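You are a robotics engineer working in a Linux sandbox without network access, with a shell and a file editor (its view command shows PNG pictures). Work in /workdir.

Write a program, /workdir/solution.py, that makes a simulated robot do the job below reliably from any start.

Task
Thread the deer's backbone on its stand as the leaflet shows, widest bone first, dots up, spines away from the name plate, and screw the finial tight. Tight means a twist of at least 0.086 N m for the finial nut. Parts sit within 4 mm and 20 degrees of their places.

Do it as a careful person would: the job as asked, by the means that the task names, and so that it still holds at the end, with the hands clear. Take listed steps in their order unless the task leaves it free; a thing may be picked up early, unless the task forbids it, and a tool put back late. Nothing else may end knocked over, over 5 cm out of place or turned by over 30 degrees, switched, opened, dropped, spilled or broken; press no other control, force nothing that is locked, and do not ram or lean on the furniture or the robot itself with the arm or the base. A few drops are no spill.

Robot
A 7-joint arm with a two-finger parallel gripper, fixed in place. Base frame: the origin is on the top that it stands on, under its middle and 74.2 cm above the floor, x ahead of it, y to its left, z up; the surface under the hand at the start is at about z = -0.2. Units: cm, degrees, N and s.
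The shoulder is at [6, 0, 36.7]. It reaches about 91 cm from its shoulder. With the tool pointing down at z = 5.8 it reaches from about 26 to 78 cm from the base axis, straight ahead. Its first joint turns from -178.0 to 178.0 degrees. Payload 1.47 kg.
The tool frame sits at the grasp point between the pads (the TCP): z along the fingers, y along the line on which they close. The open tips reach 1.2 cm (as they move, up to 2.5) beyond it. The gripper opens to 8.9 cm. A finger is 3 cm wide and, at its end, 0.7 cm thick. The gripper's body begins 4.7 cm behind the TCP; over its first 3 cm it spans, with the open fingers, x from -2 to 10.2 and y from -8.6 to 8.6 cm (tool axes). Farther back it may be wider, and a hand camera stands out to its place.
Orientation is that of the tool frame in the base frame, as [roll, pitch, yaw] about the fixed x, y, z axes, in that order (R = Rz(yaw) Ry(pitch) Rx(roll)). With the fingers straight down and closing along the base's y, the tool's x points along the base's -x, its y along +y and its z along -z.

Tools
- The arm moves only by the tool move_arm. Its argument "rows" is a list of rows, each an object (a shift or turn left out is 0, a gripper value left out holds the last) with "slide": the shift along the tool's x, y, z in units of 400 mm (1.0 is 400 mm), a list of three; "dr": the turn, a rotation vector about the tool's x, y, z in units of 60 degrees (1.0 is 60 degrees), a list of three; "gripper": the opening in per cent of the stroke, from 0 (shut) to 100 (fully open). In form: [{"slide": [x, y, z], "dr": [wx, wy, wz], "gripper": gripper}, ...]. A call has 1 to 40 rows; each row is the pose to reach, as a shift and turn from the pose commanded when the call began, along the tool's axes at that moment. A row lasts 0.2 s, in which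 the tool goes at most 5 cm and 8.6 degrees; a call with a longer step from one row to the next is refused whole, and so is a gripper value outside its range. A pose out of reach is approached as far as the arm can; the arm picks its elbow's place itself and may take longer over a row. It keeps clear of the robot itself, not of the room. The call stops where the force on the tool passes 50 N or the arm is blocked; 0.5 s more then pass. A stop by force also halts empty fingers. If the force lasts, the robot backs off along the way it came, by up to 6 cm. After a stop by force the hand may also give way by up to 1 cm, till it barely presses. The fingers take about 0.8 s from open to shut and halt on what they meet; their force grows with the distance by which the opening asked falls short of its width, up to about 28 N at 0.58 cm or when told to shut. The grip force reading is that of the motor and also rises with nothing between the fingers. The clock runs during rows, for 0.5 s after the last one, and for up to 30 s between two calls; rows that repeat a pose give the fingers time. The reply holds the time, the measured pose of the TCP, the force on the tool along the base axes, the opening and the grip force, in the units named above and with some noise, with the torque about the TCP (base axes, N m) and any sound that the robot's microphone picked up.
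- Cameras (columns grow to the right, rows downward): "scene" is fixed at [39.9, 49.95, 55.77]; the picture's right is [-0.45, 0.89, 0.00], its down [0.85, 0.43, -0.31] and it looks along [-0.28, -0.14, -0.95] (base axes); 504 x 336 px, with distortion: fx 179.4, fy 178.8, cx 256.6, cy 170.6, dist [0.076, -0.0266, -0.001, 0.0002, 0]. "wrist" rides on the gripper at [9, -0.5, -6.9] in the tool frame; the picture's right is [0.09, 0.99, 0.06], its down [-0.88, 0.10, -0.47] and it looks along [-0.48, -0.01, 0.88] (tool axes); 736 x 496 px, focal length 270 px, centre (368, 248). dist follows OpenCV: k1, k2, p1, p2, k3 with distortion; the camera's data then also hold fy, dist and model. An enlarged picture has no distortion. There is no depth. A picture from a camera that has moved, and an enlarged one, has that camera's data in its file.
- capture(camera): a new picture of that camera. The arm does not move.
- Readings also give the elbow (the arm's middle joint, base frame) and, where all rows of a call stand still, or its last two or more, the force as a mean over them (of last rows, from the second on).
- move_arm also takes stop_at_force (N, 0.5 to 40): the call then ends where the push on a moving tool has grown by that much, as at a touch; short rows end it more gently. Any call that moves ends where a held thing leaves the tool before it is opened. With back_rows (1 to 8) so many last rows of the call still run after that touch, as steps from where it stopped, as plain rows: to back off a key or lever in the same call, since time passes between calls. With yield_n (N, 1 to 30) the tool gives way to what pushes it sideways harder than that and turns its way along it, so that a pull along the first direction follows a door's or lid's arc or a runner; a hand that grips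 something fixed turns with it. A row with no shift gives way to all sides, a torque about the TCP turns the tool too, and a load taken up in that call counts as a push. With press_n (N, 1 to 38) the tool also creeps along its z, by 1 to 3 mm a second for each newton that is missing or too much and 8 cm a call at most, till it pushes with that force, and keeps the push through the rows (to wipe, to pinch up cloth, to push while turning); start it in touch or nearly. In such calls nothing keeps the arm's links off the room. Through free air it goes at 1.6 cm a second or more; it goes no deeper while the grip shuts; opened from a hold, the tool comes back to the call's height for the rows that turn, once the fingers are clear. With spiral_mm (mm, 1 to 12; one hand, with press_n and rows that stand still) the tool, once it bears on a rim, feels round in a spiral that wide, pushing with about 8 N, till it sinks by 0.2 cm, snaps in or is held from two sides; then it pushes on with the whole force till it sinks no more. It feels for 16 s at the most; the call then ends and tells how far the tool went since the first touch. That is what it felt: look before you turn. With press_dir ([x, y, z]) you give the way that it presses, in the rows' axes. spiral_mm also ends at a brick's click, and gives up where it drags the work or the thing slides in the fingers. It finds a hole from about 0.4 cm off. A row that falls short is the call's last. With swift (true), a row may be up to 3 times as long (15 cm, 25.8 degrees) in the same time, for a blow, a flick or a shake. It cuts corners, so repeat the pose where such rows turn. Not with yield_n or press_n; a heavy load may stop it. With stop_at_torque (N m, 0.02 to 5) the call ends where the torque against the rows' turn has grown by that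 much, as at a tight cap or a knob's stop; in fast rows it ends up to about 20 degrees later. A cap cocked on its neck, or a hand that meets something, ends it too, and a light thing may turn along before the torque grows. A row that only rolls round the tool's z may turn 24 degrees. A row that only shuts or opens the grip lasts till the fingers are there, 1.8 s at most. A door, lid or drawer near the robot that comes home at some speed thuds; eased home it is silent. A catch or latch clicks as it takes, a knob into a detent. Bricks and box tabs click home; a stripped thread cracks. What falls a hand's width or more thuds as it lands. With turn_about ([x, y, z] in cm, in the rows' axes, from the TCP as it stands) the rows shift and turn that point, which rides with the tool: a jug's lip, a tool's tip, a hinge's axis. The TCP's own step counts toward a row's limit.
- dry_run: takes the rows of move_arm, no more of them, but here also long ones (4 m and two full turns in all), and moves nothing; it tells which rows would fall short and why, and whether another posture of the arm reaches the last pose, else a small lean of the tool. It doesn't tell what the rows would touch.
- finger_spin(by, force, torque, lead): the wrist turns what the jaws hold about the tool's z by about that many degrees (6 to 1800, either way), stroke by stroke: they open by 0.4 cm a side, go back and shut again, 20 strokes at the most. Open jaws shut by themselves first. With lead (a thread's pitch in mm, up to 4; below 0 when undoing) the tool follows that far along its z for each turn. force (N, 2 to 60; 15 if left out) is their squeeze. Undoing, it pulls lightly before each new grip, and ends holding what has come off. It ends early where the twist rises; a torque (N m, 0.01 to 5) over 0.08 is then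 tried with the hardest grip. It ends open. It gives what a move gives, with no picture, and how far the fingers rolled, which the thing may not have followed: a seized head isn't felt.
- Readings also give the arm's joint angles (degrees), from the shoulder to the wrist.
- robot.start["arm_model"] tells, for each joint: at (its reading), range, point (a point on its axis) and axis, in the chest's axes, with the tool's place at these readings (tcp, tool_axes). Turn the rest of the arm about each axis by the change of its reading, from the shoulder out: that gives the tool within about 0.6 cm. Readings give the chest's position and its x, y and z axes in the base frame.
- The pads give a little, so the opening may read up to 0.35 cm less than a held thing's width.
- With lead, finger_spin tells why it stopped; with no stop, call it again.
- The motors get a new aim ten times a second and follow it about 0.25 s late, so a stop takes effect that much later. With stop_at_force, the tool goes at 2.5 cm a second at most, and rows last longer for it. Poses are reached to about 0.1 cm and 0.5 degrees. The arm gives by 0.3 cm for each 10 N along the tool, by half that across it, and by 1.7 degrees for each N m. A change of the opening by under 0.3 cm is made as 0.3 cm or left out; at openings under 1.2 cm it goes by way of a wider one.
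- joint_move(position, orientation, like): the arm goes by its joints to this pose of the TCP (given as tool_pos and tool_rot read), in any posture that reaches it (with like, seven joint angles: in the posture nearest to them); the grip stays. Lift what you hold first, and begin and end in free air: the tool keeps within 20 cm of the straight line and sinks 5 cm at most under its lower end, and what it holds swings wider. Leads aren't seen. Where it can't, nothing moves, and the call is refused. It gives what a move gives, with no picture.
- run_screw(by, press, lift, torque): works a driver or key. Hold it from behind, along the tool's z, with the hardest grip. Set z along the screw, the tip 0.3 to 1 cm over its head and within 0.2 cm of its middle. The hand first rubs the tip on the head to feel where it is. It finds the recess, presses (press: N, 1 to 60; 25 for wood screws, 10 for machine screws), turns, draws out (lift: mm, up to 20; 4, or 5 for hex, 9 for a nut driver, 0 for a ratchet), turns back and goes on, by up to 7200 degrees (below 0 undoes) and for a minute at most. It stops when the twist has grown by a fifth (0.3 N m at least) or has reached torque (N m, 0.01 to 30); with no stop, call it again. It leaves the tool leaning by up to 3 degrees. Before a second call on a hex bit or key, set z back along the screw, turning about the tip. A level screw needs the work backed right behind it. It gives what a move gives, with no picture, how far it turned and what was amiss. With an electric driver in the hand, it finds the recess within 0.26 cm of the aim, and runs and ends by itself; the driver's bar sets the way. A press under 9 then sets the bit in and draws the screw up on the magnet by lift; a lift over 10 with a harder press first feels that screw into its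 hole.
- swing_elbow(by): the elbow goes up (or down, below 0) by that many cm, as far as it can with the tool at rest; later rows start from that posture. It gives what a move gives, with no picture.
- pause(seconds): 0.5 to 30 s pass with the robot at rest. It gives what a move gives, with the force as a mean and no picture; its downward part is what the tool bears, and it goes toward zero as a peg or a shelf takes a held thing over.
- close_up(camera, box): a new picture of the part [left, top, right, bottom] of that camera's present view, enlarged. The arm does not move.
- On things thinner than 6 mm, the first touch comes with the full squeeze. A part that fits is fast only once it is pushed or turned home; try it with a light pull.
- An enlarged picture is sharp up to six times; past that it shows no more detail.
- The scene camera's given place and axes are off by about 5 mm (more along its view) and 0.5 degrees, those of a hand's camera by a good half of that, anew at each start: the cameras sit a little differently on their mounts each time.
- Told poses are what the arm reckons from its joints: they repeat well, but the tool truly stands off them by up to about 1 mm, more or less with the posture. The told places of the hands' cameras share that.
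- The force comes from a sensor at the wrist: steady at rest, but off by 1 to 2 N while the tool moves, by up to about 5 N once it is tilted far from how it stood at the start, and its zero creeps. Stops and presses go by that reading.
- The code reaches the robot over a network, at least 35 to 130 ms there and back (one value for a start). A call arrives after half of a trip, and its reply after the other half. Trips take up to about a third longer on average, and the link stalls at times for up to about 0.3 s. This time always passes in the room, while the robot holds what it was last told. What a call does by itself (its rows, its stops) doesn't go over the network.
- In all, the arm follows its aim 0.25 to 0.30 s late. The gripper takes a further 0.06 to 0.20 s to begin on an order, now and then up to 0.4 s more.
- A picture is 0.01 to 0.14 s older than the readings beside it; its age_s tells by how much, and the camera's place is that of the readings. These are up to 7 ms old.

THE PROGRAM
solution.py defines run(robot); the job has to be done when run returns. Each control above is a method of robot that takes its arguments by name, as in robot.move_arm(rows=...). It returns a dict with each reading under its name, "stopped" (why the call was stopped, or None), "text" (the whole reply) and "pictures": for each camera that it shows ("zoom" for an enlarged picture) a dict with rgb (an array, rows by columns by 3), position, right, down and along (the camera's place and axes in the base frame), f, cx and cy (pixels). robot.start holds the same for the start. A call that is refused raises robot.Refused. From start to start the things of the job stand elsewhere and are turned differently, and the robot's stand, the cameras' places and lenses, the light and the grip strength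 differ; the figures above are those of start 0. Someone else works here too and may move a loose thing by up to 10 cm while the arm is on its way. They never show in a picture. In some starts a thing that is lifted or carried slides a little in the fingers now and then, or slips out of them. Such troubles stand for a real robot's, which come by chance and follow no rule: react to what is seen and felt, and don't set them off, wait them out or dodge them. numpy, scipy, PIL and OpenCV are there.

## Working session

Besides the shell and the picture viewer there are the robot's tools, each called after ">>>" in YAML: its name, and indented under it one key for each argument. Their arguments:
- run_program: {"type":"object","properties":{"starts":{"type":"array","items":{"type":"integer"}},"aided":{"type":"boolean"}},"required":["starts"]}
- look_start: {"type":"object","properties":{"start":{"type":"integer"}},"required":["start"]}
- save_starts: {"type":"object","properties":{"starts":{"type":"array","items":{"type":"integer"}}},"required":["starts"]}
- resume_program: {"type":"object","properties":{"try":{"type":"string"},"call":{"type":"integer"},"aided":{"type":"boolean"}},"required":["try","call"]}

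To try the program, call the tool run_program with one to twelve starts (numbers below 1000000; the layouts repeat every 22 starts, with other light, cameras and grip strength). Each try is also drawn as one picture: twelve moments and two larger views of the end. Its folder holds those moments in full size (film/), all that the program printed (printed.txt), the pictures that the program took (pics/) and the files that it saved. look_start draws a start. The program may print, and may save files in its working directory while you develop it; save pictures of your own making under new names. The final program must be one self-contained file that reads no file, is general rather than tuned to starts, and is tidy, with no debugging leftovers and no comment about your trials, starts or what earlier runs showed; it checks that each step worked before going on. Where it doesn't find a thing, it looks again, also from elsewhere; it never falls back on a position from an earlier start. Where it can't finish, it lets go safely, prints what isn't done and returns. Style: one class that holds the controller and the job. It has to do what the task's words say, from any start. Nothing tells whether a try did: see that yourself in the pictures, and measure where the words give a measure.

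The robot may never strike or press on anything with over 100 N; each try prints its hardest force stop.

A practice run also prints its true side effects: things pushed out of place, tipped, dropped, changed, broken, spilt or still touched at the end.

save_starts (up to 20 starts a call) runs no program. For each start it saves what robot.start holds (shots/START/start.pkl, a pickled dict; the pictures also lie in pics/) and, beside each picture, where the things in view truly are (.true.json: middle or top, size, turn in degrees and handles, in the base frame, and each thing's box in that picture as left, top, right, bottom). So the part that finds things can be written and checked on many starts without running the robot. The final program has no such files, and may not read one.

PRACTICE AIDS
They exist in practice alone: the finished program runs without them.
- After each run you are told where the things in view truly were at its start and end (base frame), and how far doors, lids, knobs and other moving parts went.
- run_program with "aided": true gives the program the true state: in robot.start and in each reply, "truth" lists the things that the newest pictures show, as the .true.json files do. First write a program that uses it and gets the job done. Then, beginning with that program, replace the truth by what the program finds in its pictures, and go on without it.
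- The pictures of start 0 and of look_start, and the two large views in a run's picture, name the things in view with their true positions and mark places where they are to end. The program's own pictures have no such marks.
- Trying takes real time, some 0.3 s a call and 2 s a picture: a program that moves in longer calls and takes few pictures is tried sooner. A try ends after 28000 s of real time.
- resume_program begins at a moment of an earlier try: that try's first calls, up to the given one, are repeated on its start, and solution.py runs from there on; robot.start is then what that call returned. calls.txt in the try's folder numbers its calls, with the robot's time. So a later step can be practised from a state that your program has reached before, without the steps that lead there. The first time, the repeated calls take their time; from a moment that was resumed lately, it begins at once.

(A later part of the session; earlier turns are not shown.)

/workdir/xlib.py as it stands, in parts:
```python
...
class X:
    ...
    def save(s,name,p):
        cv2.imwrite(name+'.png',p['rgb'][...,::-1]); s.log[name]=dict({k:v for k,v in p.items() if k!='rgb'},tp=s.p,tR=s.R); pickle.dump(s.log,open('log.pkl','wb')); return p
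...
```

```bash
cd /workdir; sed -n 1060,1525p core.py
```

```text
        rise = np.median(self.stand_heights) - first.foot[2]
        self.stand.pose[:3, 3] = (first.foot + second.foot + rise * (first.ray + second.ray)) / 2
        return True

    # ------------------------------------------------------------ picking up

    def grips_on(self, part, leans):
        """The ways to take an upright part, each with the tool's place in the part's frame; the plainest comes first."""
        scale, grips = self.scale, []

        def offer(place, width, spare, cost=0):
            grips.append(Record(place=place, width=width, opening=min(width + spare, STROKE), cost=cost + lean / 12))

        def centred(y, heading, floor, rise):
            return corner_frame((0, y, floor), heading, lean, np.mean(finger_span(lean, rise - floor)))

        for lean in leans:
            if part.kind == "bone":
                heights = np.linspace(0.6, 1.8, 9)
                arch, end = np.where(heights < 1.4, 3.05, 2.75) * scale, spine_end(part.rank) * scale
                back, front = finger_span(lean, heights * scale - 0.3)
                offer(corner_frame((0, 0, 0.3), -90, lean, max(arch + front)), 0.39 * scale, 1.8)
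                offer(corner_frame((0, 0, 0.3), 90, lean, -max(arch - back)), 0.39 * scale, 4, 0.5)
                for heading in (52, 70, 90, 110, 128, -52, -70, -90, -110, -128) * (lean > 15):
                    offer(centred(0, heading, 1.33 * scale, 1.75 * scale), 3.3 * scale, 0.8, 3)
                for heading in (0, 180):
                    offer(centred((end - 1.65 * scale) / 2, heading, 0.2, 1.2), end + 1.65 * scale, 1.2, 1)
                continue
            if part.kind == "nut":
                place, width, spare = centred(0, 0, 0.2 if lean else 0.35, 0.9), 2.5 * scale, 1.4
            else:
                place, width, spare = centred(0, 22.5, -0.3 - 0.01 * lean if part.on_peg else 0.04, 0.25), 3 * scale, 0.9
            offer(place, width, spare)
            if 0 < lean < 20:
                offer(place @ frame(turn=(0, 0, 180)), width, spare, 6)
        return grips

    def rolling_grip(self, part, lean, turn):
        """A grip from the side of the part's y, whose fingers clear the table when it lies upright or with its y up."""
        grip = self.grips_on(part, (lean,))[0]
        if part.kind == "nut":
            behind = 2 * FINGER_HALF_WIDTH * toward(lean)[0] - RADIUS["nut"] * self.scale + 0.19
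            grip.place = corner_frame((0, 0, 0.15 if part.roll == 180 else -0.2), -90, lean, behind)
        grip.place = grip.place @ frame(turn=(0, 0, turn))
        return grip

    def shifting_grips(self, part):
        """Grips that serve only to move a part, as it lies, to a handier place."""
        if part.roll != 90:
            return self.grips_on(part, LEANS)[0 if part.roll else 1:]
        if part.kind == "bone":
            return [self.rolling_grip(part, *choice) for choice in ((85, 0), (85, 180), (72, 0))]
        below = inv(self.resting(part, 90)) @ frame((0, -self.scale, 0))
        return [Record(**{**vars(grip), "place": below @ frame(turn=(0, 0, yaw)) @ grip.place, "cost": grip.cost + yaw % 90 / 15})
                for grip in self.grips_on(part, LEANS) for yaw in range(0, 360, 45)]

    def next_grips(self, part):
        """The grips for threading a part or, if it has fallen over, for rolling it back."""
        if part.roll:
            choices = [(60, 0)] + [(56, 0), (30, 180), (34, 180)] * (part.kind == "nut")
            return [self.rolling_grip(part, *choice) for choice in choices]
        return self.grips_on(part, LEANS[:-1]) if part.kind == "disc" else self.grips_on(part, (0,))[:1]

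    def ways_to(self, part, grips):
        """The ways to reach the part with these grips, from every side that its shape allows."""
        step = 360 if part.kind == "bone" or part.roll == 90 else 45 if part.on_peg else 15
        for grip in grips * (part.roll == 180):
            grip.place = self.flip(part) @ grip.place
        return self.reachable(part, [part.pose @ frame(turn=(0, 0, yaw)) for yaw in range(0, 360, step)], grips)

    def reachable(self, part, poses, grips):
        """The ways for the hand to come to these grips on the part at these poses, from above or aslant; the easiest first."""
        ways = []
        for grip, pose in product(grips, poses):
            if ways and grip.cost > min(way.cost for way in ways) + 1:
                continue
            goal = pose @ grip.place
            corners = apply(goal, [(x, y * grip.width / 2, FINGER_TIP) for x in (-1.5, 1.5) for y in (-1, 1)])
            low = self.posture(goal) if corners[:, 2].min() > self.table - 0.25 and goal[2, 2] < -0.4 else None
            for slant in (0, 11)[:0 if low is None else 1 if part.on_peg or tilt_of(goal) > 160 else 2]:
                entry = np.r_[-slant * goal[:2, 2], 5]
                high = self.posture_like(frame(entry) @ goal, low)
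                gap = 0 if high is None else min(self.clearance(each, grip.opening, part) for each in np.linspace(low, high, 3))
                if gap > 0.6:
                    strain = max(0, abs(low[6]) - 150) + max(0, 45 - low[3], low[3] - 160) + abs(high - self.angles).max() / 13
                    cost = grip.cost + strain / 15 + slant / 4 + 8 * abs(goal[2, 1]) + 4 * (1 + goal[2, 2]) + 2 * max(0, 2.5 - gap)
                    ways.append(Record(pose=pose, grip=grip, entry=entry, angles=high, cost=cost))
                    break
        return sorted(ways, key=lambda way: way.cost)

    @staticmethod
    def along(way, share):
        """The tool's pose on a way, from the grip (0) to the entry (1)."""
        return frame(share * way.entry) @ way.pose @ way.grip.place

    def approach(self, ways):
        """Travels to the entry of the first of the ways that there is a route to; gives that way, or None."""
        for way in islice(ways, 4):
            if not self.held:
                self.grip(way.grip.opening)
            elif self.opening < 0.1:
                break
            if self.travel(self.along(way, 1), way.angles):
                return way
        return None

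    def pick(self, part, ways):
        """Takes the part in one of these ways after a last look; tells whether it is held."""
        way = self.approach(ways)
        seen = way and self.review(part)
        if not seen or (seen.rank, seen.roll) != (part.rank, part.roll):
            return False
        symmetry = {"bone": 360, "disc": 45 if seen.on_peg else 1, "nut": 1}[part.kind]
        turns = round(turn_of(inv(seen.pose) @ way.pose)[2] / symmetry)
        change = inv(way.pose) @ seen.pose @ frame(turn=(0, 0, turns * symmetry))
        ways = self.reachable(seen, [way.pose @ change], [way.grip])
        return bool(ways) and norm(turn_of(change)) < 20 and apart(self.along(ways[0], 1), self.tool) < 2 and self.lift(seen, ways[0])

    def lift(self, part, way):
        """Goes in along the way, grips the part and comes out again; tells whether the part came along, and nothing else."""
        goal, felt = self.along(way, 0), part.kind == "disc"
        self.glide(self.along(way, 0.5))
        self.glide(goal, 0.4, stop_at_force=5)
        if self.tool[2, 3] < goal[2, 3] + 0.2:
            self.grip(felt * (FELT_PINCH * way.grip.width + 0.1 * (not part.on_peg) + sum(self.easings)))
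            self.held, part.grip, part.in_hand = part, way.grip, inv(self.tool) @ way.pose
            if self.feels_held():
                self.glide(self.along(way, 0.28), 0.25)
                self.glide(self.along(way, 1), 1.2)
                if self.pinches_well(part) if felt else self.feels_held():
                    self.forget(part)
                    return True
                if self.feels_held():
                    self.glide(goal, 0.4, stop_at_force=3)
            self.let_go()
        self.glide(self.along(way, 1))
        return False

    def pinches_well(self, disc):
        """Whether the disc came up flat and free; if not, the next pinch is corrected.

        Felt buckles, and clamps its peg, unless it is only just pinched."""
        view = self.close_view(self.top_of(disc), 5)
        clamped = disc.on_peg and self.board_came_up(disc, view)
        tried_both_ways = len(set(self.easings)) > 1
        well = not clamped and self.measure_held(0.6 if tried_both_ways else 0.75)
        face = apply(disc.pose, circle((0, 0, HEIGHT["disc"]), 1, 24)[None, :, :3] * self.scale)
        before, after = (np.median(sample(each.image, self.project(each, face)), axis=1) + 5 for each in (disc.view, view))
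        stayed = not clamped and abs(np.log(after / before)).max() < 0.25
        self.easings.append(-0.07 if stayed else 0.04)
        if well or len(self.easings) > 5:
            self.easings = []
        return well

    def board_came_up(self, disc, view):
        """Whether wood now hides the mat that was seen beside the board before the disc was lifted."""
        within, beside = (apply(disc.pose, BOARD_SIDES[:, :3] * (1, out, 1) * self.scale) for out in (0.8, 1.2))
        shown = self.visible(view, beside, 0.3) & self.visible(disc.view, beside, 0.3)
        wood = np.percentile(self.warmth(disc.view, within), 70)
        before, after = (abs(self.warmth(each, beside) - wood) for each in (disc.view, view))
        return (shown & (before > 0.4) & (after < before / 5)).sum() > 2

    def feels_held(self):
        return self.opening > 0.1 and -0.6 < self.opening - self.held.grip.width < 0.3

    def let_go(self):
        self.grip(max(self.held.grip.opening, self.opening + 1))
        self.held = None

    def measure_held(self, least=0.6):
        """Measures how the part sits in the fingers; tells whether at least this share of its outline is met."""
        part = self.held
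        if not self.feels_held():
            return False
        view = self.close_view(apply(self.tool @ part.in_hand, (0, 0, HEIGHT[part.kind] / 2)), 3.2)
        last = view.tool @ part.in_hand
        free = (X, Y, Z, ROLL, PITCH, YAW)[:5 + (part.kind == "bone")]
        felt = part.kind == "disc"
        reaches = (0.15, 0.1, 0.08) if felt else (0.15, 0.08, 0.05)
        pose, quality = self.refine(view, part, last, free, reaches)
        if quality < 0.75:
            slid = self.match(view, [(part, last)], apply(last, (0, 0, HEIGHT[part.kind])), 1.0, 12)[2]
            slid, slid_quality = self.refine(view, part, slid, free, (0.25, *reaches))
            if slid_quality > quality + 0.1 * felt:
                pose, quality = slid, slid_quality
        score = self.match(view, [(part, pose)], apply(pose, (0, 0, HEIGHT[part.kind])), 0.1, 12)[0]
        if quality < least or score < LEAST_MATCH or part.kind == "bone" and self.shows_dots(view, pose) is False:
            return False
        part.in_hand = inv(view.tool) @ pose
        return True

    def set_down(self, roll):
        """Puts the held part on a bare patch of mat with this roll, turned so that it is easy to take again."""
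        part = self.held
        steady_roll = 78 + part.rank if (part.kind, roll) == ("bone", 90) else roll

        def lying(way):
            return Record(kind=part.kind, rank=part.rank, quality=part.quality, pose=way.pose, roll=roll, on_peg=False)

        room = cv2.distanceTransform(np.uint8(self.bare), cv2.DIST_L2, 5) * CELL
        detour = abs(norm(GROUND - SHOULDER, axis=2) - 48) / 6 + norm(GROUND - self.tool[:2, 3], axis=2) / 25
        foot = self.table + 0.4 * part.on_peg
        for place in peaks(np.float32(20 + np.minimum(room, 12) - detour) * (room > RADIUS[part.kind] + 1.5), 0, 6, 10):
            poses = [frame((*place, foot), (0, 0, yaw)) @ self.resting(part, steady_roll) for yaw in range(0, 360, 20)]
            way = self.approach(way for way in self.reachable(part, poses, [part.grip])
                                if self.ways_to(lying(way), self.next_grips(lying(way))[:2]))
            if self.opening < 0.1:
                return self.let_go()
            if way:
                self.glide(self.along(way, 0), 0.25, stop_at_force=3)
                self.let_go()
                self.loose.append(lying(way))
                return self.glide(self.along(way, 1))
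        raise RuntimeError("there is no room to put it down")

    def fetch(self, kind, rank, attempt):
        """Gets a part of this kind into the hand in a grip fit for threading; first rights or shifts it if need be.

        A part that is still held is taken anew if it cannot be measured, and before every second attempt."""
        askew = bool(self.held) and (attempt % 2 == 0 or not self.measure_held())
        if askew:
            self.set_down(0)
        failures = 0
        for _ in range(16):
            if self.held:
                return
            part = self.find(kind, rank)
            ways = self.ways_to(part, self.next_grips(part)) if failures % 5 < 4 or kind == "disc" else []
            shifting = not ways
            if shifting:
                ways = self.ways_to(part, self.shifting_grips(part))
            failures += 1
            if not ways:
                heading = heading_of(part.pose[:2, 3] - SHOULDER) + 137 * failures
                if any(self.visit(self.looking_pose(self.middle_of(part), heading, 10, far)) for far in (18, 26, 36)):
                    self.review(part)
            elif self.pick(part, ways[(askew + failures // 4) % len(ways):]):
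                failures, self.bumped = 0, False
                if shifting:
                    self.set_down(part.roll)
                elif part.roll:
                    self.set_down(part.roll - 90)
        if not self.held:
            raise RuntimeError("it could not be picked up")

    # ------------------------------------------------------------ threading

    def threading_pose(self, height):
        """The tool pose that puts the held part's underside on the rod at this nominal height."""
        pose = self.on_rod(height)
        if self.held.kind != "bone":
            pose = pose @ frame(turn=(0, 0, 180 - heading_of(inv(self.held.in_hand)[:2, 1])))
        return pose @ inv(self.held.in_hand)

    def lowest_height(self, seat):
        """How far down the held part can be led before the rod meets the hand, or the fingers the stack."""
        lengths = np.arange(0, ROD_TIP, 0.1)
        rod = apply(self.held.in_hand, np.outer(lengths, (0, 0, self.scale)))
        x, back = rod[:, 0], -rod[:, 2]
        body = (back > 3.9) & (x < 2.65 + 0.125 * (back - 4.5))
        bracket = back > 10.7 - 0.65 * (x - 3.4)
        camera = norm((rod - apply(self.mount, (0, 0, -1.2)))[:, ::2], axis=1) < 2.5
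        room = lengths[np.argmax(body | bracket | camera)]
        tips = apply(inv(self.held.in_hand), [(side * FINGER_HALF_WIDTH, 0, FINGER_TIP) for side in (1, -1)])
        return max(ROD_TIP - room, seat + 0.15 + max(0, 0.1 - tips[:, 2].min() / self.scale))

    def line_up(self):
        """Brings the held part just over the rod's tip; tells whether it is there."""
        if not (self.check_stand() and self.locate_rod() and self.measure_held()):
            return False
        self.glide(self.threading_pose(ROD_TIP + 3))
        for _ in range(3):
            before = self.held.in_hand
            self.glide(self.threading_pose(ROD_TIP + 0.5))
            if not self.measure_held():
                return False
            if norm((self.held.in_hand - before)[:3, 3]) < 0.1:
                break
        return self.glide(self.threading_pose(ROD_TIP + 0.3))

    def withdraw(self):
        """Lifts the hand straight up till it is clear of the rod."""
        self.glide(raised(self.aim, max(0, self.on_rod(ROD_TIP)[2, 3] + 5.5 - self.tool[2, 3])), 1.5)

    def held_height(self):
        return (inv(self.stand.pose) @ self.tool @ self.held.in_hand)[2, 3] / self.scale

    def held_offset(self):
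        return apart(self.tool @ self.held.in_hand, self.stand.pose)

    def circle_down(self, pose, radius, depth):
        """Goes twice round the pose while sinking by the depth; tells whether nothing stopped it."""
        turns = [frame((*radius * toward(50 * index), -depth * index / 16)) @ pose for index in range(16)]
        return self.follow(turns + [raised(pose, -depth)], stop_at_force=6)

    def lead_bone(self, seat, attempt):
        """Leads the held bone down the rod as far as the hand can; tells whether it got past the rod's shoulder."""
        heights = np.r_[np.arange(ROD_TIP + 0.15, ROD_SHOULDER + 0.2, -0.13), ROD_SHOULDER + np.arange(0.15, -0.4, -0.05)]
        if not self.follow([self.threading_pose(height) for height in heights], stop_at_force=3):
            if self.held_height() > ROD_SHOULDER + 0.3:
                return False
            self.circle_down(self.threading_pose(self.held_height()), 0.07 + 0.01 * attempt, 0.35)
        went = self.glide(self.threading_pose(ROD_SHOULDER - 0.8), 0.1, stop_at_force=4)
        if not went and self.held_height() > ROD_SHOULDER - 0.55:
            return False
        self.glide(self.threading_pose(self.lowest_height(seat)), 0.4, stop_at_force=5)
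        return True

    def lead_disc(self):
        """Works the held disc over the rod's shoulder, from where it slides down by itself."""
        if not self.glide(self.threading_pose(ROD_SHOULDER + 0.1), 0.2, stop_at_force=4):
            return False
        self.circle_down(self.threading_pose(ROD_SHOULDER), 0.08, 0.4)
        self.glide(self.threading_pose(ROD_SHOULDER - 0.8), 0.15, stop_at_force=4)
        return True

    def shake_down(self, part, release):
        """Nudges a part that may be hanging on the rod where it was let go."""
        if self.travel(raised(release, self.on_rod(ROD_TIP)[2, 3] + 5.5 - release[2, 3])):
            self.glide(release, 0.4, stop_at_force=3)
            self.grip(part.grip.width + 0.1)
            self.circle_down(self.aim, 0.2, -0.8)
            self.grip(part.grip.opening + 0.5)
            self.withdraw()

    def is_seated(self, part, seat):
        """Looks from one side after another whether the part lies on the rod at the seat's height."""
        part.pose, votes = self.on_rod(seat), []
        for side, ahead in ROD_VIEWS:
            if sum(votes) < 2 and self.travel(self.rod_view_pose(side, ahead)):
                votes.append(self.shows_on_stack(self.close_view(self.top_of(part), 4), part))
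        return sum(votes) >= 2

    def shows_on_stack(self, view, part):
        """Whether the part's outline is at its pose in the picture, round a dark face for felt and a pale one for bone."""
        score, _, pose = self.match(view, [(part, part.pose)], self.top_of(part), 0.4, 14)
        if score < LEAST_MATCH:
            return False
        pose, quality = self.refine(view, part, pose, (X, Y, YAW)[:2 + (part.kind == "bone")], (0.15, 0.12, 0.08))
        face = apply(pose, circle((0, 0, HEIGHT[part.kind]), 1.05, 24)[None, :, :3] * self.scale)
        pale = np.median(sample(view.image, self.project(view, face))) > 0.6 * np.percentile(view.image.mean(axis=2), 99)
        return quality > 0.55 and apart(pose, part.pose) < 0.35 and (part.kind == "nut" or pale == (part.kind == "bone"))

    def add(self, kind, rank):
        """Puts the next bone or disc on the stack."""
        seat = COLLAR_TOP + self.stand.load
        for attempt in range(10):
            self.fetch(kind, rank, attempt)
            if not (self.line_up() and (self.lead_bone(seat, attempt) if kind == "bone" else self.lead_disc())):
                if self.feels_held() or self.held_offset() > 1:
                    self.withdraw()
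                    continue
            part, release = self.held, self.threading_pose(min(self.held_height(), ROD_SHOULDER))
            self.let_go()
            self.withdraw()
            if not self.is_seated(part, seat):
                self.shake_down(part, release)
                if not self.is_seated(part, seat):
                    if kind == "disc" and not self.is_seated(self.stand.top, seat - HEIGHT["bone"]):
                        raise RuntimeError("it lies askew on the stack")
                    continue
            self.stand.top = part
            self.stand.load += HEIGHT[kind]
            return
        raise RuntimeError("it would not go on the rod")

    # ------------------------------------------------------------ the finial

    def start_finial(self):
        """Sets the held nut over the stud, down to where its thread begins; tells whether it is there, between the fingers."""
        nut = self.held
        if self.line_up():
            self.glide(self.threading_pose(ROD_SHOULDER + 0.3), 0.05, stop_at_force=3)
            if self.feels_held() and self.held_height() > THREAD_START + 0.25:
                self.follow([self.aim], press_n=8, spiral_mm=3)
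            if self.feels_held() and self.held_height() < THREAD_START + 0.25 and self.held_offset() < 0.4:
                return True
        dropped_on_stud = not self.feels_held() and self.held_offset() < 1
        self.withdraw()
        if not (dropped_on_stud and self.is_seated(nut, THREAD_START)):
            return False
        self.grip(nut.grip.opening)
        return self.glide(self.threading_pose(ROD_TIP + 3)) and self.glide(self.threading_pose(THREAD_START), 0.4, stop_at_force=4)

    def spin(self, way):
        """Turns the nut on (1) or off (-1) till something stops it; gives the turns made and the reason.

        The hand drifts as it spins, and is set back now and then: fingers rubbing on the top bone would pass for a tight nut."""
        turns, clear = 0, self.on_rod(COLLAR_TOP + self.stand.load)[:3, 3] + (0, 0, FINGER_TIP + 0.6)
        for _ in range(10):
            reply = self.read(self.robot.finger_spin(by=way * 720, force=15, lead=way * THREAD_LEAD_MM,
                                                     torque=TWIST_NM if way > 0 else 2 * TWIST_NM))
            self.aim = self.tool
            turns += abs(reply["fingers rolled"]) / 360
            if reply["stopped"]:
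                break
            self.glide(hand_frame(clear, heading_of(self.tool[:2, 0])))
        return turns, str(reply["stopped"])

    def tighten(self):
        """Spins the nut down and lets it go; tells whether it got tight. One that jams early is taken off again."""
        nut, height = self.held, self.held_height()
        if abs(nut.in_hand[0, 3]) > 0.15 or tilt_of(nut.in_hand) < 178:
            self.grip(nut.grip.opening)
            nut.in_hand = frame((0, nut.in_hand[1, 3], 0)) @ inv(nut.grip.place)
            self.glide(self.threading_pose(height), 0.2)
        turns, reason = self.spin(1)
        tight = "torque asked" in reason and turns > 2
        if not tight:
            self.spin(-1)
        if not self.feels_held():
            self.held = None
        self.withdraw()
        return tight

    def screw_finial(self):
        for attempt in range(8):
            self.fetch("nut", 0, attempt)
            nut = self.held
            if self.start_finial() and self.tighten() and self.is_seated(nut, COLLAR_TOP + self.stand.load):
                return
        raise RuntimeError("it could not be screwed tight")

    # ------------------------------------------------------------ the job

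    def prepare(self):
        self.glide(raised(self.tool, max(0, 35 - self.tool[2, 3])))
        self.take_stock()
        self.survey(lambda: not any(map(self.lacks, HEIGHT)), self.stand.pose[:2, 3] if self.stand else self.tool[:2, 3])
        if not self.stand:
            raise RuntimeError("the stand was not found")
        self.calibrate()
        self.find_front()

    def retire(self):
        """Leaves whatever is still held on the rod, if it is there, or else on the table, and lifts the hand clear."""
        if self.held and self.held_offset() < 0.4 and self.held_height() < ROD_TIP - 0.3:
            self.let_go()
        self.glide(raised(self.aim, max(0, 26 - self.tool[2, 3])), 1.5, stop_at_force=8)
        if self.held:
            self.set_down(self.held.roll)
        self.glide(raised(self.aim, max(0, 33 - self.tool[2, 3])))

    def run(self):
        try:
            self.prepare()
            while len(self.wanted) > 1:
                self.add(*self.wanted[0])
                del self.wanted[0]
            self.screw_finial()
            print("The backbone is threaded and the finial is tight.")
        except Exception as trouble:
            left = [{"bone": f"bone {rank + 1}", "disc": "a felt disc", "nut": "the finial"}[kind] for kind, rank in self.wanted]
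            print(f"Stopped at {left[0]}: {trouble}. Not put on: {', '.join(left)}.")
        with suppress(RuntimeError, self.robot.Refused):
            self.retire()


def run(robot):
    BackboneJob(robot).run()
```

```bash
cd /workdir; W=200 ./tr.sh 041_start160 13 | sed -n '190,240p'; ls; ls runs/ 2>/dev/null | tail -3; cat tr.sh
```

```text
   #571 t807.3 mv 2  [56.42, 4.8, 23.22] F [-1.0, 0.8, 0.0] Tz -0.03 w 8.84 0.0  
> survey  [56.42  4.8 ]
   #572 t808.9 joint_move   [46.56, 10.89, 35.07] F [0.0, 0.5, -0.1] Tz -0.08 w 8.84 0.1 q [ 14 -24   0 144   0  41   0]  
spot pic 171 [('bone', [18.0, 61.0]), ('bone', [40.0, 14.0]), ('bone', [40.0, 30.0]), ('bone', [64.0, 21.0]), ('bone', [40.0, 19.0]), ('bone', [23.0, 49.0]), ('bone', [28.0, 42.0]), ('bone', [48.0, 21
  refine nut pic[172] q0.60 [54.06 14.94 -1.78] yaw 0.0 d [ 0.09 -0.02 -1.71]
  refine nut pic[172] q0.58 [54.05 14.88  1.79] yaw -134.9 tilt 166.1 d [ 0.05  0.01 -0.17]
  refine nut pic[172] q0.75 [54.54 15.57  1.05] yaw -37.7 tilt 85.9 d [-0.2   0.06  0.01]
  refine nut pic[172] q0.51 [54.8  14.91 -2.33] yaw -102.1 tilt 29.7 d [ 0.07  0.23 -2.63]
  refine nut pic[172] q0.59 [53.85 14.63 -0.34] yaw -1.2 tilt 13.9 d [-0.12 -0.33 -0.27]
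< inspect nut0 [54.54 15.57  1.04] yaw -37.7 tilt 85.9 (1.9s)
  refine nut pic[173] q0.22 [41.81 33.04 -1.81] yaw 0.0 d [-0.52  0.75 -1.75]
  refine nut pic[173] q0.28 [39.59 33.39 -2.54] yaw -180.0 tilt 135.4 d [-1.18  1.9  -4.38]
  refine nut pic[173] q0.60 [43.58 31.46  1.94] yaw -90.9 tilt 78.0 d [ 0.17 -0.62  0.9 ]
  refine nut pic[173] q0.37 [39.54 32.38  0.47] yaw 31.1 tilt 32.7 d [ 0.05 -0.2   0.17]
  refine nut pic[173] q0.31 [41.78 32.6  -1.1 ] yaw -1.2 tilt 12.4 d [-0.55  0.31 -1.03]
< inspect None (1.5s)
< survey True (6.6s)
   #576 t814.6 joint_move   [52.88, 13.28, 28.27] F [-0.8, 0.9, 0.0] Tz -0.06 w 8.84 0.1 q [ 14   2  -1 123  11  49 -63]  
> review nut0 [54.54 15.57  1.04] yaw -37.7 tilt 85.9
   #577 t815.7 pause  {'seconds': 0.5} [52.86, 13.27, 28.26] F [-1.0, 0.4, 0.0] Tz -0.06 w 8.84 0.0  
  refine nut pic[174] q0.49 [53.74 14.37 -3.22] yaw 0.0 d [-0.23 -0.53 -3.15]
  refine nut pic[174] q0.51 [54.16 15.07  1.92] yaw -30.7 tilt 169.4 d [-0.11 -0.2   0.07]
  refine nut pic[174] q0.88 [54.56 15.57  0.79] yaw -37.0 tilt 85.6 d [-0.09  0.02 -0.25]
< inspect nut0 [54.58 15.62  1.03] yaw -37.0 tilt 85.6 (1.1s)
< review nut0 [54.58 15.62  1.03] yaw -37.0 tilt 85.6 (2.1s)
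   #579 t818.1 joint_move   [39.66, 9.55, 42.02] F [-0.8, 0.8, 0.3] Tz -0.06 w 8.84 0.1 q [ 13 -30  -2 131   8  73 -59]  
   #580 t823.3 joint_move   [55.81, 15.19, 28.28] F [-0.7, 0.4, 0.0] Tz 0.0 w 8.84 0.1 q [ 27  20 -12  97   2  73 170]  
> review nut0 [54.58 15.62  1.03] yaw -37.0 tilt 85.6
   #581 t824.4 pause  {'seconds': 0.5} [55.79, 15.18, 28.28] F [-0.6, 0.7, 0.1] Tz 0.01 w 8.84 0.0  
  refine nut pic[175] q0.61 [54.04 14.94 -0.14] yaw 0.0 d [ 0.03 -0.06 -0.08]
  refine nut pic[175] q0.47 [53.89 14.9   2.26] yaw 149.9 tilt 173.2 d [-0.11 -0.11  0.3 ]
  refine nut pic[175] q0.54 [53.4  14.34  0.92] yaw 135.3 tilt 86.8 d [-0.02 -0.02 -0.12]
  refine nut pic[175] q0.60 [54.69 15.2  -2.12] yaw -101.7 tilt 14.1 d [ 0.01  0.47 -2.42]
  refine nut pic[175] q0.66 [53.93 14.69  0.54] yaw -0.6 tilt 10.6 d [-0.07 -0.32  0.61]
< inspect nut0 [54.02 14.94 -0.07] yaw 0.0 (1.2s)
< review nut0 [54.02 14.94 -0.07] yaw 0.0 (1.9s)
   #583 t829.3 joint_move   [39.05, 11.41, 28.03] F [-0.6, 0.8, 0.2] Tz -0.05 w 8.84 0.1 q [ 22 -26   0 152  -9  46  45]  
   #584 t831.5 joint_move   [52.4, 15.89, 28.11] F [-0.8, 0.8, 0.2] Tz -0.05 w 8.84 0.1 q [ 20   2   1 125  -9  46  44]  
> review nut0 [54.02 14.94 -0.07] yaw 0.0
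   #585 t832.5 pause  {'seconds': 0.5} [52.4, 15.89, 28.11] F [-0.9, 0.9, 0.0] Tz -0.05 w 8.84 0.1  
  refine nut pic[176] q0.62 [53.44 15.   -3.21] yaw 0.0 d [-0.48  0.12 -3.14]
  refine nut pic[176] q0.42 [53.87 14.87  0.56] yaw 63.5 tilt 158.5 d [-0.22 -0.08 -1.29]
  refine nut pic[176] q0.56 [52.77 15.33 -2.66] yaw 65.2 tilt 70.4 d [-0.37 -0.03 -3.7 ]
  refine nut pic[176] q0.57 [53.21 15.19 -2.16] yaw 71.6 tilt 29.5 d [-0.37  0.14 -2.46]
  refine nut pic[176] q0.73 [53.75 14.91 -0.44] yaw -0.2 tilt 9.5 d [-0.16  0.03 -0.38]
< inspect nut0 [53.84 14.88  0.06] yaw 95.4 tilt 9.5 (1.0s)
< review nut0 [53.84 14.88  0.06] yaw 95.4 tilt 9.5 (1.8s)
   #587 t838.7 joint_move   [52.26, 14.27, 28.25] F [-0.8, 0.7, -0.1] Tz -0.06 w 8.84 0.0 q [ 17  -1  -1 128   4  43 -20]  
> review nut0 [53.84 14.88  0.06] yaw 95.4 tilt 9.5
   #588 t839.8 pause  {'seconds': 0.5} [52.17, 14.25, 28.27] F [-0.8, 0.9, 0.0] Tz -0.06 w 8.84 0.1  
  refine nut pic[177] q0.57 [54.45 14.76  0.07] yaw 0.0 d [-0.   -0.05  0.14]
build.sh
c1.py
core.py
dev.py
dq.py
dq2.py
dq3.py
draw.py
e.py
ed.py
ev.sh
exp.py
exp_disc.py
exp_head.py
exp_peg.py
f1.py
f2.py
fit0.py
g1.py
keep
layouts.pkl
lint.py
m.py
m2.py
mats.pkl
mc.py
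mc3.py
mc4.py
offline.py
ortho.py
ov.py
pics
runs
shots
sm.sh
solution.py
start0
t1.py
t10.py
t11.py
t12.py
t13.py
t14.py
t144.py
t15.py
t16.py
t17.py
t18.py
t19.py
t2.py
t20.py
t21.py
t22.py
t23.py
t24.py
t25.py
t3.py
t4.py
t5.py
t6.py
t7.py
t8.py
t9.py
tile.py
tr.sh
v
vl.py
xlib.py
041_start163
041_start164
041_start165
#!/bin/bash
# tr.sh run[_startN] step [laststep] : condensed trace
r=$(ls -d /workdir/runs/$1 /workdir/runs/$1_* 2>/dev/null | head -1); e=${3:-$2}
sed -n "/=== STEP $2 /,/=== STEP $((e+1)) /p" $r/trace.txt | grep -v -e "^  match" -e "refine stand" -e "reachable" | sed -e "s/\['mean force[^']*'\]*//" -e "s/'stop_at_force'/sf/" -e "s/move_arm/mv/" -e "s/; the commanded pose.*//" -e 's/ tilt 0.0//' | cut -c1-${W:-170}
```

```bash
cd /workdir; ls runs/041_start160 runs/041_start160/film; ls runs/041_start160/pics | tail -22; W=200 ./tr.sh 041_start160 13 | sed -n '240,330p' | grep -v refine
```

```text
runs/041_start160:
calls.txt
film
film.png
map.png
o003_bone.jpg
o004_bone.jpg
o005_bone.jpg
o006_bone.jpg
o007_bone.jpg
o008_bone.jpg
o013_stand.jpg
o014_disc.jpg
o015_disc.jpg
o016_disc.jpg
o017_disc.jpg
o018_disc.jpg
o019_disc.jpg
o020_disc.jpg
o022_nut.jpg
o023_bone.jpg
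o029_bone.jpg
o030_bone.jpg
o031_bone.jpg
o032_bone.jpg
o033_bone.jpg
o034_bone.jpg
o035_stand.jpg
o036_bone.jpg
o037_stand.jpg
o038_tip.jpg
o039_tip.jpg
o040_bone.jpg
o041_bone.jpg
o042_bone.jpg
o043_bone.jpg
o044_disc.jpg
o046_disc.jpg
o047_stand.jpg
o048_tip.jpg
o049_tip.jpg
o050_disc.jpg
o051_disc.jpg
o052_disc.jpg
o053_disc.jpg
o054_bone.jpg
o055_bone.jpg
o056_stand.jpg
o057_tip.jpg
o058_tip.jpg
o059_bone.jpg
o060_bone.jpg
o061_bone.jpg
o062_bone.jpg
o063_disc.jpg
o065_disc.jpg
o066_stand.jpg
o067_tip.jpg
o068_tip.jpg
o069_disc.jpg
o070_disc.jpg
o071_disc.jpg
o072_disc.jpg
o073_bone.jpg
o074_bone.jpg
o076_bone.jpg
o077_bone.jpg
o078_bone.jpg
o079_bone.jpg
o080_bone.jpg
o081_bone.jpg
o082_bone.jpg
o083_bone.jpg
o085_bone.jpg
o086_bone.jpg
o087_bone.jpg
o088_bone.jpg
o090_bone.jpg
o091_bone.jpg
o092_bone.jpg
o093_stand.jpg
o094_tip.jpg
o095_tip.jpg
o096_bone.jpg
o097_bone.jpg
o098_bone.jpg
o099_bone.jpg
o100_disc.jpg
o102_disc.jpg
o103_stand.jpg
o104_tip.jpg
o105_tip.jpg
o106_disc.jpg
o107_disc.jpg
o108_disc.jpg
o109_disc.jpg
o110_bone.jpg
o111_bone.jpg
o112_stand.jpg
o113_tip.jpg
o114_tip.jpg
o115_bone.jpg
o116_bone.jpg
o117_bone.jpg
o118_bone.jpg
o119_disc.jpg
o121_disc.jpg
o122_stand.jpg
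o123_tip.jpg
o124_tip.jpg
o125_disc.jpg
o126_disc.jpg
o127_disc.jpg
o128_disc.jpg
o129_bone.jpg
o130_stand.jpg
o131_tip.jpg
o132_tip.jpg
o133_bone.jpg
o134_bone.jpg
o135_bone.jpg
o136_bone.jpg
o137_disc.jpg
o139_disc.jpg
o140_stand.jpg
o141_tip.jpg
o142_tip.jpg
o143_disc.jpg
o144_disc.jpg
o145_disc.jpg
o146_disc.jpg
o148_bone.jpg
o149_bone.jpg
o150_stand.jpg
o151_tip.jpg
o152_tip.jpg
o153_bone.jpg
o154_bone.jpg
o155_bone.jpg
o156_bone.jpg
o157_nut.jpg
o159_nut.jpg
o160_nut.jpg
o163_nut.jpg
o164_nut.jpg
o165_nut.jpg
o166_nut.jpg
o167_nut.jpg
o168_nut.jpg
o169_nut.jpg
o170_nut.jpg
o172_nut.jpg
o173_nut.jpg
o174_nut.jpg
o175_nut.jpg
o176_nut.jpg
o177_nut.jpg
o178_nut.jpg
o179_nut.jpg
o180_nut.jpg
o181_nut.jpg
pics
printed.txt
solution.py
state10.pkl
state11.pkl
state12.pkl
state13.pkl
state2.pkl
state3.pkl
state4.pkl
state5.pkl
state6.pkl
state7.pkl
state8.pkl
state9.pkl
trace.txt
views.pkl

runs/041_start160/film:
00_0s.png
01_47s.png
02_77s.png
03_113s.png
04_161s.png
05_201s.png
06_286s.png
07_358s.png
08_502s.png
09_691s.png
10_772s.png
11_871s.png
624_wrist.json
624_wrist.png
625_zoom.json
625_zoom.png
626_zoom.json
626_zoom.png
630_zoom.json
630_zoom.png
634_zoom.json
634_zoom.png
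638_zoom.json
638_zoom.png
641_zoom.json
641_zoom.png
645_zoom.json
645_zoom.png
650_zoom.json
650_zoom.png
655_zoom.json
655_zoom.png
658_zoom.json
658_zoom.png
< inspect nut0 [54.53 15.58  1.03] yaw -37.2 tilt 85.7 (0.8s)
< review nut0 [54.53 15.58  1.03] yaw -37.2 tilt 85.7 (1.5s)
   #590 t843.3 joint_move   [53.2, 11.26, 26.1] F [-1.0, 0.9, 0.1] Tz -0.06 w 8.84 0.1 q [ 12   6  -2 122  13  50 -83]  
   #591 t844.3 joint_move   [53.09, 11.21, 18.45] F [-1.3, 0.5, -0.2] Tz -0.06 w 8.84 0.2 q [ 12  13  -1 127  16  38 -87]  
> review nut0 [54.53 15.58  1.03] yaw -37.2 tilt 85.7
   #592 t845.4 pause  {'seconds': 0.5} [53.12, 11.22, 18.49] F [-1.1, 0.6, -0.3] Tz -0.05 w 8.84 0.1  
< inspect nut0 [54.56 15.6   1.04] yaw -37.0 tilt 86.8 (0.9s)
< review nut0 [54.56 15.6   1.04] yaw -37.0 tilt 86.8 (1.5s)
   #594 t848.4 joint_move   [53.09, 11.23, 36.97] F [-0.6, 1.0, -0.2] Tz -0.05 w 8.84 0.0 q [ 11   0  -2 112  11  67 -80]  
   #595 t853.9 joint_move   [55.61, 15.71, 37.0] F [-0.9, 0.9, 0.3] Tz 0.0 w 8.84 0.0 q [ 19  16   0  88  -4  85 158]  
   #596 t854.9 joint_move   [55.6, 15.7, 28.13] F [-1.2, 0.9, -0.3] Tz 0.01 w 8.84 0.0 q [ 20  19   0  99  -4  72 159]  
> review nut0 [54.56 15.6   1.04] yaw -37.0 tilt 86.8
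   #597 t856.0 pause  {'seconds': 0.5} [55.59, 15.7, 28.14] F [-0.9, 0.8, 0.1] Tz 0.01 w 8.84 0.1  
< inspect nut0 [54.01 14.93 -0.07] yaw 0.0 (1.0s)
< review nut0 [54.01 14.93 -0.07] yaw 0.0 (1.7s)
   #599 t859.0 joint_move   [39.36, 10.59, 41.95] F [-1.4, 0.6, 0.0] Tz 0.0 w 8.84 0.1 q [ 20 -17   0 118  -4  88 158]  
   #600 t862.4 joint_move   [52.2, 15.42, 28.08] F [-1.2, 0.5, 0.5] Tz -0.04 w 8.84 0.0 q [ 26   0  -6 128  -5  43  25]  
> review nut0 [54.01 14.93 -0.07] yaw 0.0
   #601 t863.5 pause  {'seconds': 0.5} [52.19, 15.43, 28.03] F [-0.8, 0.8, 0.1] Tz -0.06 w 8.84 0.0  
< inspect nut0 [54.54 15.58  1.05] yaw -37.8 tilt 87.8 (0.9s)
< review nut0 [54.54 15.58  1.05] yaw -37.8 tilt 87.8 (1.6s)
   #603 t866.9 joint_move   [52.38, 13.66, 28.16] F [-0.7, 0.9, 0.4] Tz -0.07 w 8.84 0.1 q [ 23   0  -8 127   8  45 -41]  
> review nut0 [54.54 15.58  1.05] yaw -37.8 tilt 87.8
   #604 t868.0 pause  {'seconds': 0.5} [52.38, 13.7, 28.16] F [-1.0, 0.9, 0.4] Tz -0.08 w 8.84 0.1  
< inspect nut0 [54.57 15.6   1.03] yaw -37.1 tilt 85.6 (0.8s)
< review nut0 [54.57 15.6   1.03] yaw -37.1 tilt 85.6 (1.5s)
   #606 t869.3 mv 2 {sf: 8} [52.37, 13.7, 28.16] F [-0.9, 0.7, 0.3] Tz -0.07 w 8.84 0.1  
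   #607 t870.5 mv 3  [52.36, 13.68, 32.99] F [-0.8, 0.6, 0.2] Tz -0.06 w 8.84 0.1  
```

```bash
cd /workdir; python - <<'E'
from PIL import Image
a=Image.open('runs/041_start160/pics/624_wrist.png').convert('RGB'); b=Image.open('runs/041_start160/film/11_871s.png').convert('RGB'); c=Image.open('runs/041_start160/map.png').convert('RGB')
print(a.size,b.size,c.size)
b.thumbnail((800,600)); c.thumbnail((600,600))
W=Image.new('RGB',(a.width+b.width,max(a.height,b.height)+c.height)); W.paste(a,(0,0)); W.paste(b,(a.width,0)); W.paste(c,(0,max(a.height,b.height))); W.save('v/a.png')
E
sed -n 736,930p core.py; cat t144.py; cat offline.py
```

```text
(736, 496) (640, 400) (560, 760)
        """Whether the nut's hole is where this pose puts it; by its outline alone the nut is much the same either way up."""
        rings = np.array([circle((0, 0, 0), radius, 16)[:, :3] for radius in (0.13, 0.33)]) * self.scale
        inside, around = sample(view.image.mean(axis=2), self.project(view, apply(pose, rings)))
        return np.median(inside - 0.53 * around) < 0

    def spot(self):
        """Maps the table from where the camera is; gives (kind, point) for all that looks like a thing of the kit."""
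        view = self.wide_view()
        logs = np.log(cv2.GaussianBlur(view.image, (0, 0), 0.8) + 4)
        red, yellow, light = logs[..., 0] - logs[..., 1], logs[..., 0] - logs[..., 2], logs.mean(axis=2)
        lit = light > np.percentile(light, 25)
        plain = lit & (red < np.percentile(red[lit], 5) + 0.08)
        golden = yellow > 0.68
        mat = (red < np.median(red[plain]) + 0.14) & (yellow < np.median(yellow[plain]) + 0.4)
        near = cv2.GaussianBlur(np.float32(mat), (0, 0), 20) + 1e-3
        level = (cv2.GaussianBlur(light * mat, (0, 0), 20) + 1e-3 * np.median(light[plain])) / near
        pale = ~mat & ~golden & (light > level - 0.05)
        printed = cv2.blur(np.float32(abs(light - cv2.medianBlur(light, 5)) > 0.03), (25, 25)) > 0.04
        masks = np.float32(np.dstack([mat, golden, pale, pale & printed]))

        def on_ground(height):
            points = np.dstack([GROUND, np.full(GROUND.shape[:2], height)])
            shown = self.visible(view, points, 0.5)
            return shown, *np.moveaxis(sample(masks, self.project(view, points)) * shown[..., None], 2, 0)

        shown, mat, _, _, paper = on_ground(self.table)
        self.mat |= cv2.morphologyEx(np.uint8(mat > 0.5), cv2.MORPH_OPEN, np.ones((7, 7))) > 0
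        self.paper |= paper > 0.5
        below = shown & (norm(GROUND - self.eye(view)[:2], axis=2) < 1.2 * self.eye(view)[2])
        self.bare[below] = mat[below] > 0.5
        self.find_leaflet()
        self.find_walls()
        height = self.table + 1.8
        shown, mat, golden, pale, _ = on_ground(height)
        dark = shown - mat - golden - pale

        def amid_mat(inner, outer, share):
            return np.minimum(1, ring_mean(mat, inner, outer) / share)

        scores = {"bone": ring_mean(pale, 0, 1.3) * (1 - ring_mean(pale, 3.5, 5)) * amid_mat(3.5, 6, 0.4),
                  "stand": ring_mean(shown - mat, 0, 4.5) * amid_mat(8.5, 11, 0.55) * (1 - ring_mean(golden, 3, 5)),
                  "disc": ring_mean(dark, 0.7, 1.3) * (1 - ring_mean(dark, 2.2, 3)) * amid_mat(3, 6, 0.25),
                  "nut": ring_mean(golden, 0, 0.9) * (1 - 2 * ring_mean(golden, 2.2, 3.5)) * amid_mat(2.2, 3.5, 0.5)}
        most = {"bone": BONES + 5, "stand": 2, "disc": BONES + 2, "nut": 3}
        return [(kind, np.r_[place, height]) for kind, score in scores.items()
                for place in peaks(np.float32(score), 0.6 if kind == "stand" else 0.4, max(3, RADIUS[kind]), most[kind])]

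    def find_leaflet(self):
        """Finds the middle of the leaflet's lower edge: print behind it, bare mat beside it, and mat and robot before it."""
        places = GROUND[::4, ::4]
        mat, paper = (np.float32(mask[::4, ::4]) for mask in (self.mat, self.paper & ~self.mat))
        offsets = np.stack(np.meshgrid(np.arange(-30, 31), np.arange(-30, 31)), axis=-1) * 4 * CELL
        best = 1.1
        for yaw in range(0, 360, 3):
            along, behind = abs(offsets @ toward(yaw)), offsets @ toward(yaw + 90)
            sheet, before, beside = (np.float32(zone) / zone.sum() for zone in (
                (along < 20) & (behind > 0) & (behind < 8), (along < 20) & (behind < 0) & (behind > -3),
                (along > 22) & (along < 27) & (behind > 0) & (behind < 6)))
            score = cv2.filter2D(paper, -1, sheet) + cv2.filter2D(mat, -1, 0.7 * before + 0.5 * beside - sheet)
            score *= (places - SHOULDER) @ toward(yaw + 90) > 0
            if score.max() > best:
                best = score.max()
                place = places[np.unravel_index(score.argmax(), score.shape)]
                self.leaflet = frame((*place, self.table), (0, 0, yaw))

    def find_walls(self):
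        """Reckons with a wall behind every edge of the mat that has been seen, except on the side that the leaflet faces."""
        edges = ConvexHull(np.vstack([GROUND[self.mat], circle((*SHOULDER, 0), 24, 12)[:, :2]])).equations
        if self.leaflet is not None:
            edges = edges[edges[:, :2] @ self.leaflet[:2, 1] > -0.5]
        self.walls = edges - (0, 0, 2)

    def inset(self, places):
        """How far these places lie inside the known part of the table, from the robot's foot to all mat that has been seen."""
        edges = ConvexHull(np.vstack([GROUND[self.mat], circle((0, 0, 0), 13, 12)[:, :2]])).equations
        return -(np.asarray(places) @ edges[:, :2].T + edges[:, 2]).max(axis=-1)

    def take_stock(self):
        """Adds the things that are still lacking and can be seen from here."""
        for kind, point in [each for each in self.spot() if self.lacks(each[0])]:
            known = self.loose + [self.stand] * bool(self.stand)
            if any(norm(each.pose[:2, 3] - point[:2]) < 2.6 for each in known) or kind == "stand" and self.stand:
                continue
            if norm(point[:2] - self.eye(self.lens)[:2]) > 1.1 * self.eye(self.lens)[2]:
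                continue
            if self.calibrated and self.leaflet is not None:
                across, behind, _ = apply(inv(self.leaflet), point)
                if behind > 1 and abs(across) < 22 + behind / 2:
                    continue
            part = self.inspect(kind, point)
            if part is None:
                self.unexplained.append(point)
            if part is None or any(apart(each.pose, part.pose) < 2 for each in known):
                continue
            if any(apart(each.pose, part.pose) < 3 and part.quality < min(0.75, each.quality + 0.03) for each in self.dismissed):
                continue
            if kind == "bone" and not self.calibrated:
                drop = self.eye(part.view)[2] - self.top_of(part)[2]
                self.scale *= drop / (drop - part.excess)
            if kind == "stand":
                self.stand = part
            else:
                self.loose.append(part)

    def survey(self, satisfied, near):
        """Looks down from one place over the table after another till satisfied; tells whether it is."""
        def covered(post):
            offsets = places - post[0]
            return (norm(offsets, axis=2) < 40) & (abs(offsets @ toward(post[1]) - post[2] + 15) < 24)

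        posts = [(SHOULDER + reach * toward(heading), heading + swivel, lean)
                 for heading in range(-105, 106, 15)
                 for reach, swivel, lean in ((33, 70, 20), (33, -70, 20), (42, 0, 20), (56, 0, 30))]
        places = GROUND[::8, ::8]
        wanted = (norm(places - SHOULDER, axis=2) < 90) / (1 + (norm(places - near, axis=2) / 40) ** 2)
        for _ in range(14):
            if satisfied():
                break
            worth = wanted * (self.inset(places) > -4)
            posts.sort(key=lambda post: -worth[covered(post)].sum())
            insets = self.inset([post[0] for post in posts])
            for index in sorted(np.flatnonzero(insets > 0), key=lambda index: -min(14, insets[index])):
                place, heading, lean = posts[index]
                if self.visit(hand_frame((*place, 35), heading, lean)):
                    wanted[covered(posts.pop(index))] *= 0.15
                    self.take_stock()
                    break
        return satisfied()

    def peer(self, satisfied):
        """Looks from all sides at what was spotted most often but never made out, till satisfied; tells whether it is."""
        points = np.reshape(self.unexplained, (-1, 3))
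        points = points[self.inset(points[:, :2]) > 4]
        for _ in range(8):
            if not len(points):
                break
            alike = max(norm(points[:, None] - points, axis=2) < 3, key=np.sum)
            point, points = points[alike].mean(axis=0), points[~alike]
            for heading in range(0, 360, 60):
                sights = (heading, -10, 24, 30), (heading + 180, 55, 24, 15), (heading, -5, 36, 30)
                if not satisfied() and any(self.visit(self.looking_pose(point, *sight)) for sight in sights):
                    self.take_stock()
        return satisfied()

    def parts(self, kind, rank=0):
        return [part for part in self.loose if (part.kind, part.rank) == (kind, rank)]

    def lacks(self, kind):
        """Whether a thing of this kind is still to be found."""
        if kind == "stand":
            return not self.stand
        return any(len(self.parts(*each)) < self.wanted.count(each) for each in self.wanted if each[0] == kind)

    def forget(self, part):
        self.loose = [each for each in self.loose if each is not part]

    def review(self, part):
        """Looks at a known part from here; gives the sighting that replaces it, or None if it isn't there."""
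        self.forget(part)
        self.read(self.robot.pause(seconds=0.5))
        seen = self.inspect(part.kind, self.middle_of(part))
        if seen and part.kind == "bone":
            tips = apply(seen.pose, [wing(part.rank, side, 1)[3] * self.scale for side in (1, -1)])
            seen.rank = seen.rank if self.visible(seen.view, tips).any() else part.rank
            if part.roll > seen.roll and self.shows_dots(seen.view, seen.pose) is None:
                seen.pose, seen.roll = seen.pose @ self.flip(seen), part.roll
        (self.loose if seen else self.dismissed).append(seen or part)
        return seen

    def find(self, kind, rank):
        """The surest and handiest loose part of this kind, searched for if none is known."""
        def known():
            return bool(self.parts(kind, rank))

        if not known():
            near = self.tool[:2, 3]
            surplus = [part for part in self.loose
                       if len(self.parts(part.kind, part.rank)) > self.wanted.count((part.kind, part.rank))]
            self.grip(STROKE)
            self.glide(raised(self.aim, max(0, 14 - self.tool[2, 3])))
            for part in surplus:
                self.forget(part)
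            self.unexplained = []
            if not self.survey(known, near) and not self.peer(known):
                self.dismissed = []
                if not self.survey(known, near):
                    raise RuntimeError("it was not found")
        return min(self.parts(kind, rank),
                   key=lambda part: abs(norm(part.pose[:2, 3] - SHOULDER) - 48) + 500 * max(0, 0.75 - part.quality))

    def looking_pose(self, point, heading, lean, distance, off_axis=20, aside=0):
        """A tool pose from which the camera sees the point so many degrees off the fingers' direction."""
        sight = self.mount[:3, 3] + (-distance * toward(off_axis)[1], aside, distance * toward(off_axis)[0])
        return hand_frame(point, heading, lean) @ frame(-sight)

from offline import *
j=world(144%22); j.__dict__.update(pickle.load(open('runs/038_start144/state6.pkl','rb')))
p=j.parts('bone',2)[0]; j.forget(p); j.held=p; p.in_hand=inv(j.grips_on(p,(0,))[0].place); j.opening=.35
j.tool=frame((43.36,27.72,21.92))@frame(turn=(0,0,-160.5))@frame(); g=frame((41.91,31.81,19.09),(0,0,-160.7))@inv(p.in_hand); j.tool=j.aim=g; j.angles=j.posture(g)
print('leaflet',j.leaflet[:3,3],heading_of(j.leaflet[:2,0])); print(j.walls)
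for side in(4.5,-4.5):
    goal=j.rod_view_pose(side); a=j.posture(goal); print(j.angles,a,j.clearance(a,.35))
    for h in(14,26,37):
        l,r=j.waypoint(j.tool,j.angles,h),j.waypoint(goal,a,h); print(h,l,r)
        if l is not None and r is not None: print([ (j.forward(q)[0][:3,3].round().tolist(),round(j.clearance(q,.35),1)) for q in np.linspace(l,r,9)],[round(j.clearance(q,.35),1) for q in np.linspace(r,a,5)])
import pickle, numpy as np, importlib, core
from core import *
np.set_printoptions(precision=1,suppress=True,linewidth=200)
L=pickle.load(open('layouts.pkl','rb'))
MATS=pickle.load(open('mats.pkl','rb'))
NAMES='red orange yellow green blue purple'.split()
class Fake:
    class Refused(Exception): pass
    def __init__(s,k): s.start=pickle.load(open(f'shots/{k}/start.pkl','rb'))
    def capture(s,camera): return s.start
def world(k):
    j=BackboneJob(Fake(k)); v=L[k]; v=list(v.values()) if isinstance(v,dict) else v
    st=[t for t in v if 'stand' in t['name']][0]; j.table=st['foot_top_z'][0]; j.scale=st['size'][2]/18
    j.stand=Record(kind='stand',rank=0,load=0,pose=frame((*st['centre'][:2],j.table),(0,0,st['yaw'])))
    for t in v:
        n=t['name']; c=np.array(t['centre'][:2])
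        if 'leaflet' in n: j.leaf=t; j.leaflet=frame((*(c-toward(t['yaw']+90)*t['size'][1]/2),j.table),(0,0,t['yaw']))
        if 'board' in n: j.board=t
        if 'vertebra' in n:
            r=NAMES.index(n.split('-')[0]); p=Record(kind='bone',rank=r,pose=frame((*(c-toward(t['yaw']+90)*(1.4-.05*r)*j.scale),j.table),(0,0,t['yaw'])))
        elif 'felt' in n: p=Record(kind='disc',rank=0,pose=frame((*c,j.table+1.7*j.scale),(0,0,t['yaw'])))
        elif 'nut' in n: p=Record(kind='nut',rank=0,pose=frame((*c,j.table)))
        else: continue
        p.roll=0; p.on_peg=p.kind=='disc'; p.quality=1
        if not any(apart(p.pose,q.pose)<2 for q in j.loose): j.loose.append(p)
    if k in MATS: j.mat=j.bare=MATS[k]; j.find_walls()
    return j
if __name__=='__main__':
    for k in range(22):
        j=world(k); o=j.stand.pose[:2,3]-SHOULDER
        j.held=Record(kind='bone',rank=0,in_hand=inv(hand_frame((0,3.05*j.scale+1.5,2.8),-90)))
        qs=[j.posture(p) for p in (j.rod_view_pose(4.5),j.rod_view_pose(-4.5),j.threading_pose(18.5),j.threading_pose(4))]
        print(k,'r %.0f swivel %.0f'%(norm(o),(heading_of(-j.stand.pose[:2,1])-heading_of(o)+180)%360-180),*[None if q is None else (q[[1,2,6]].round().astype(int).tolist(),round(j.clearance(q,1))) for q in qs])
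    print(j.arm.limits)
```

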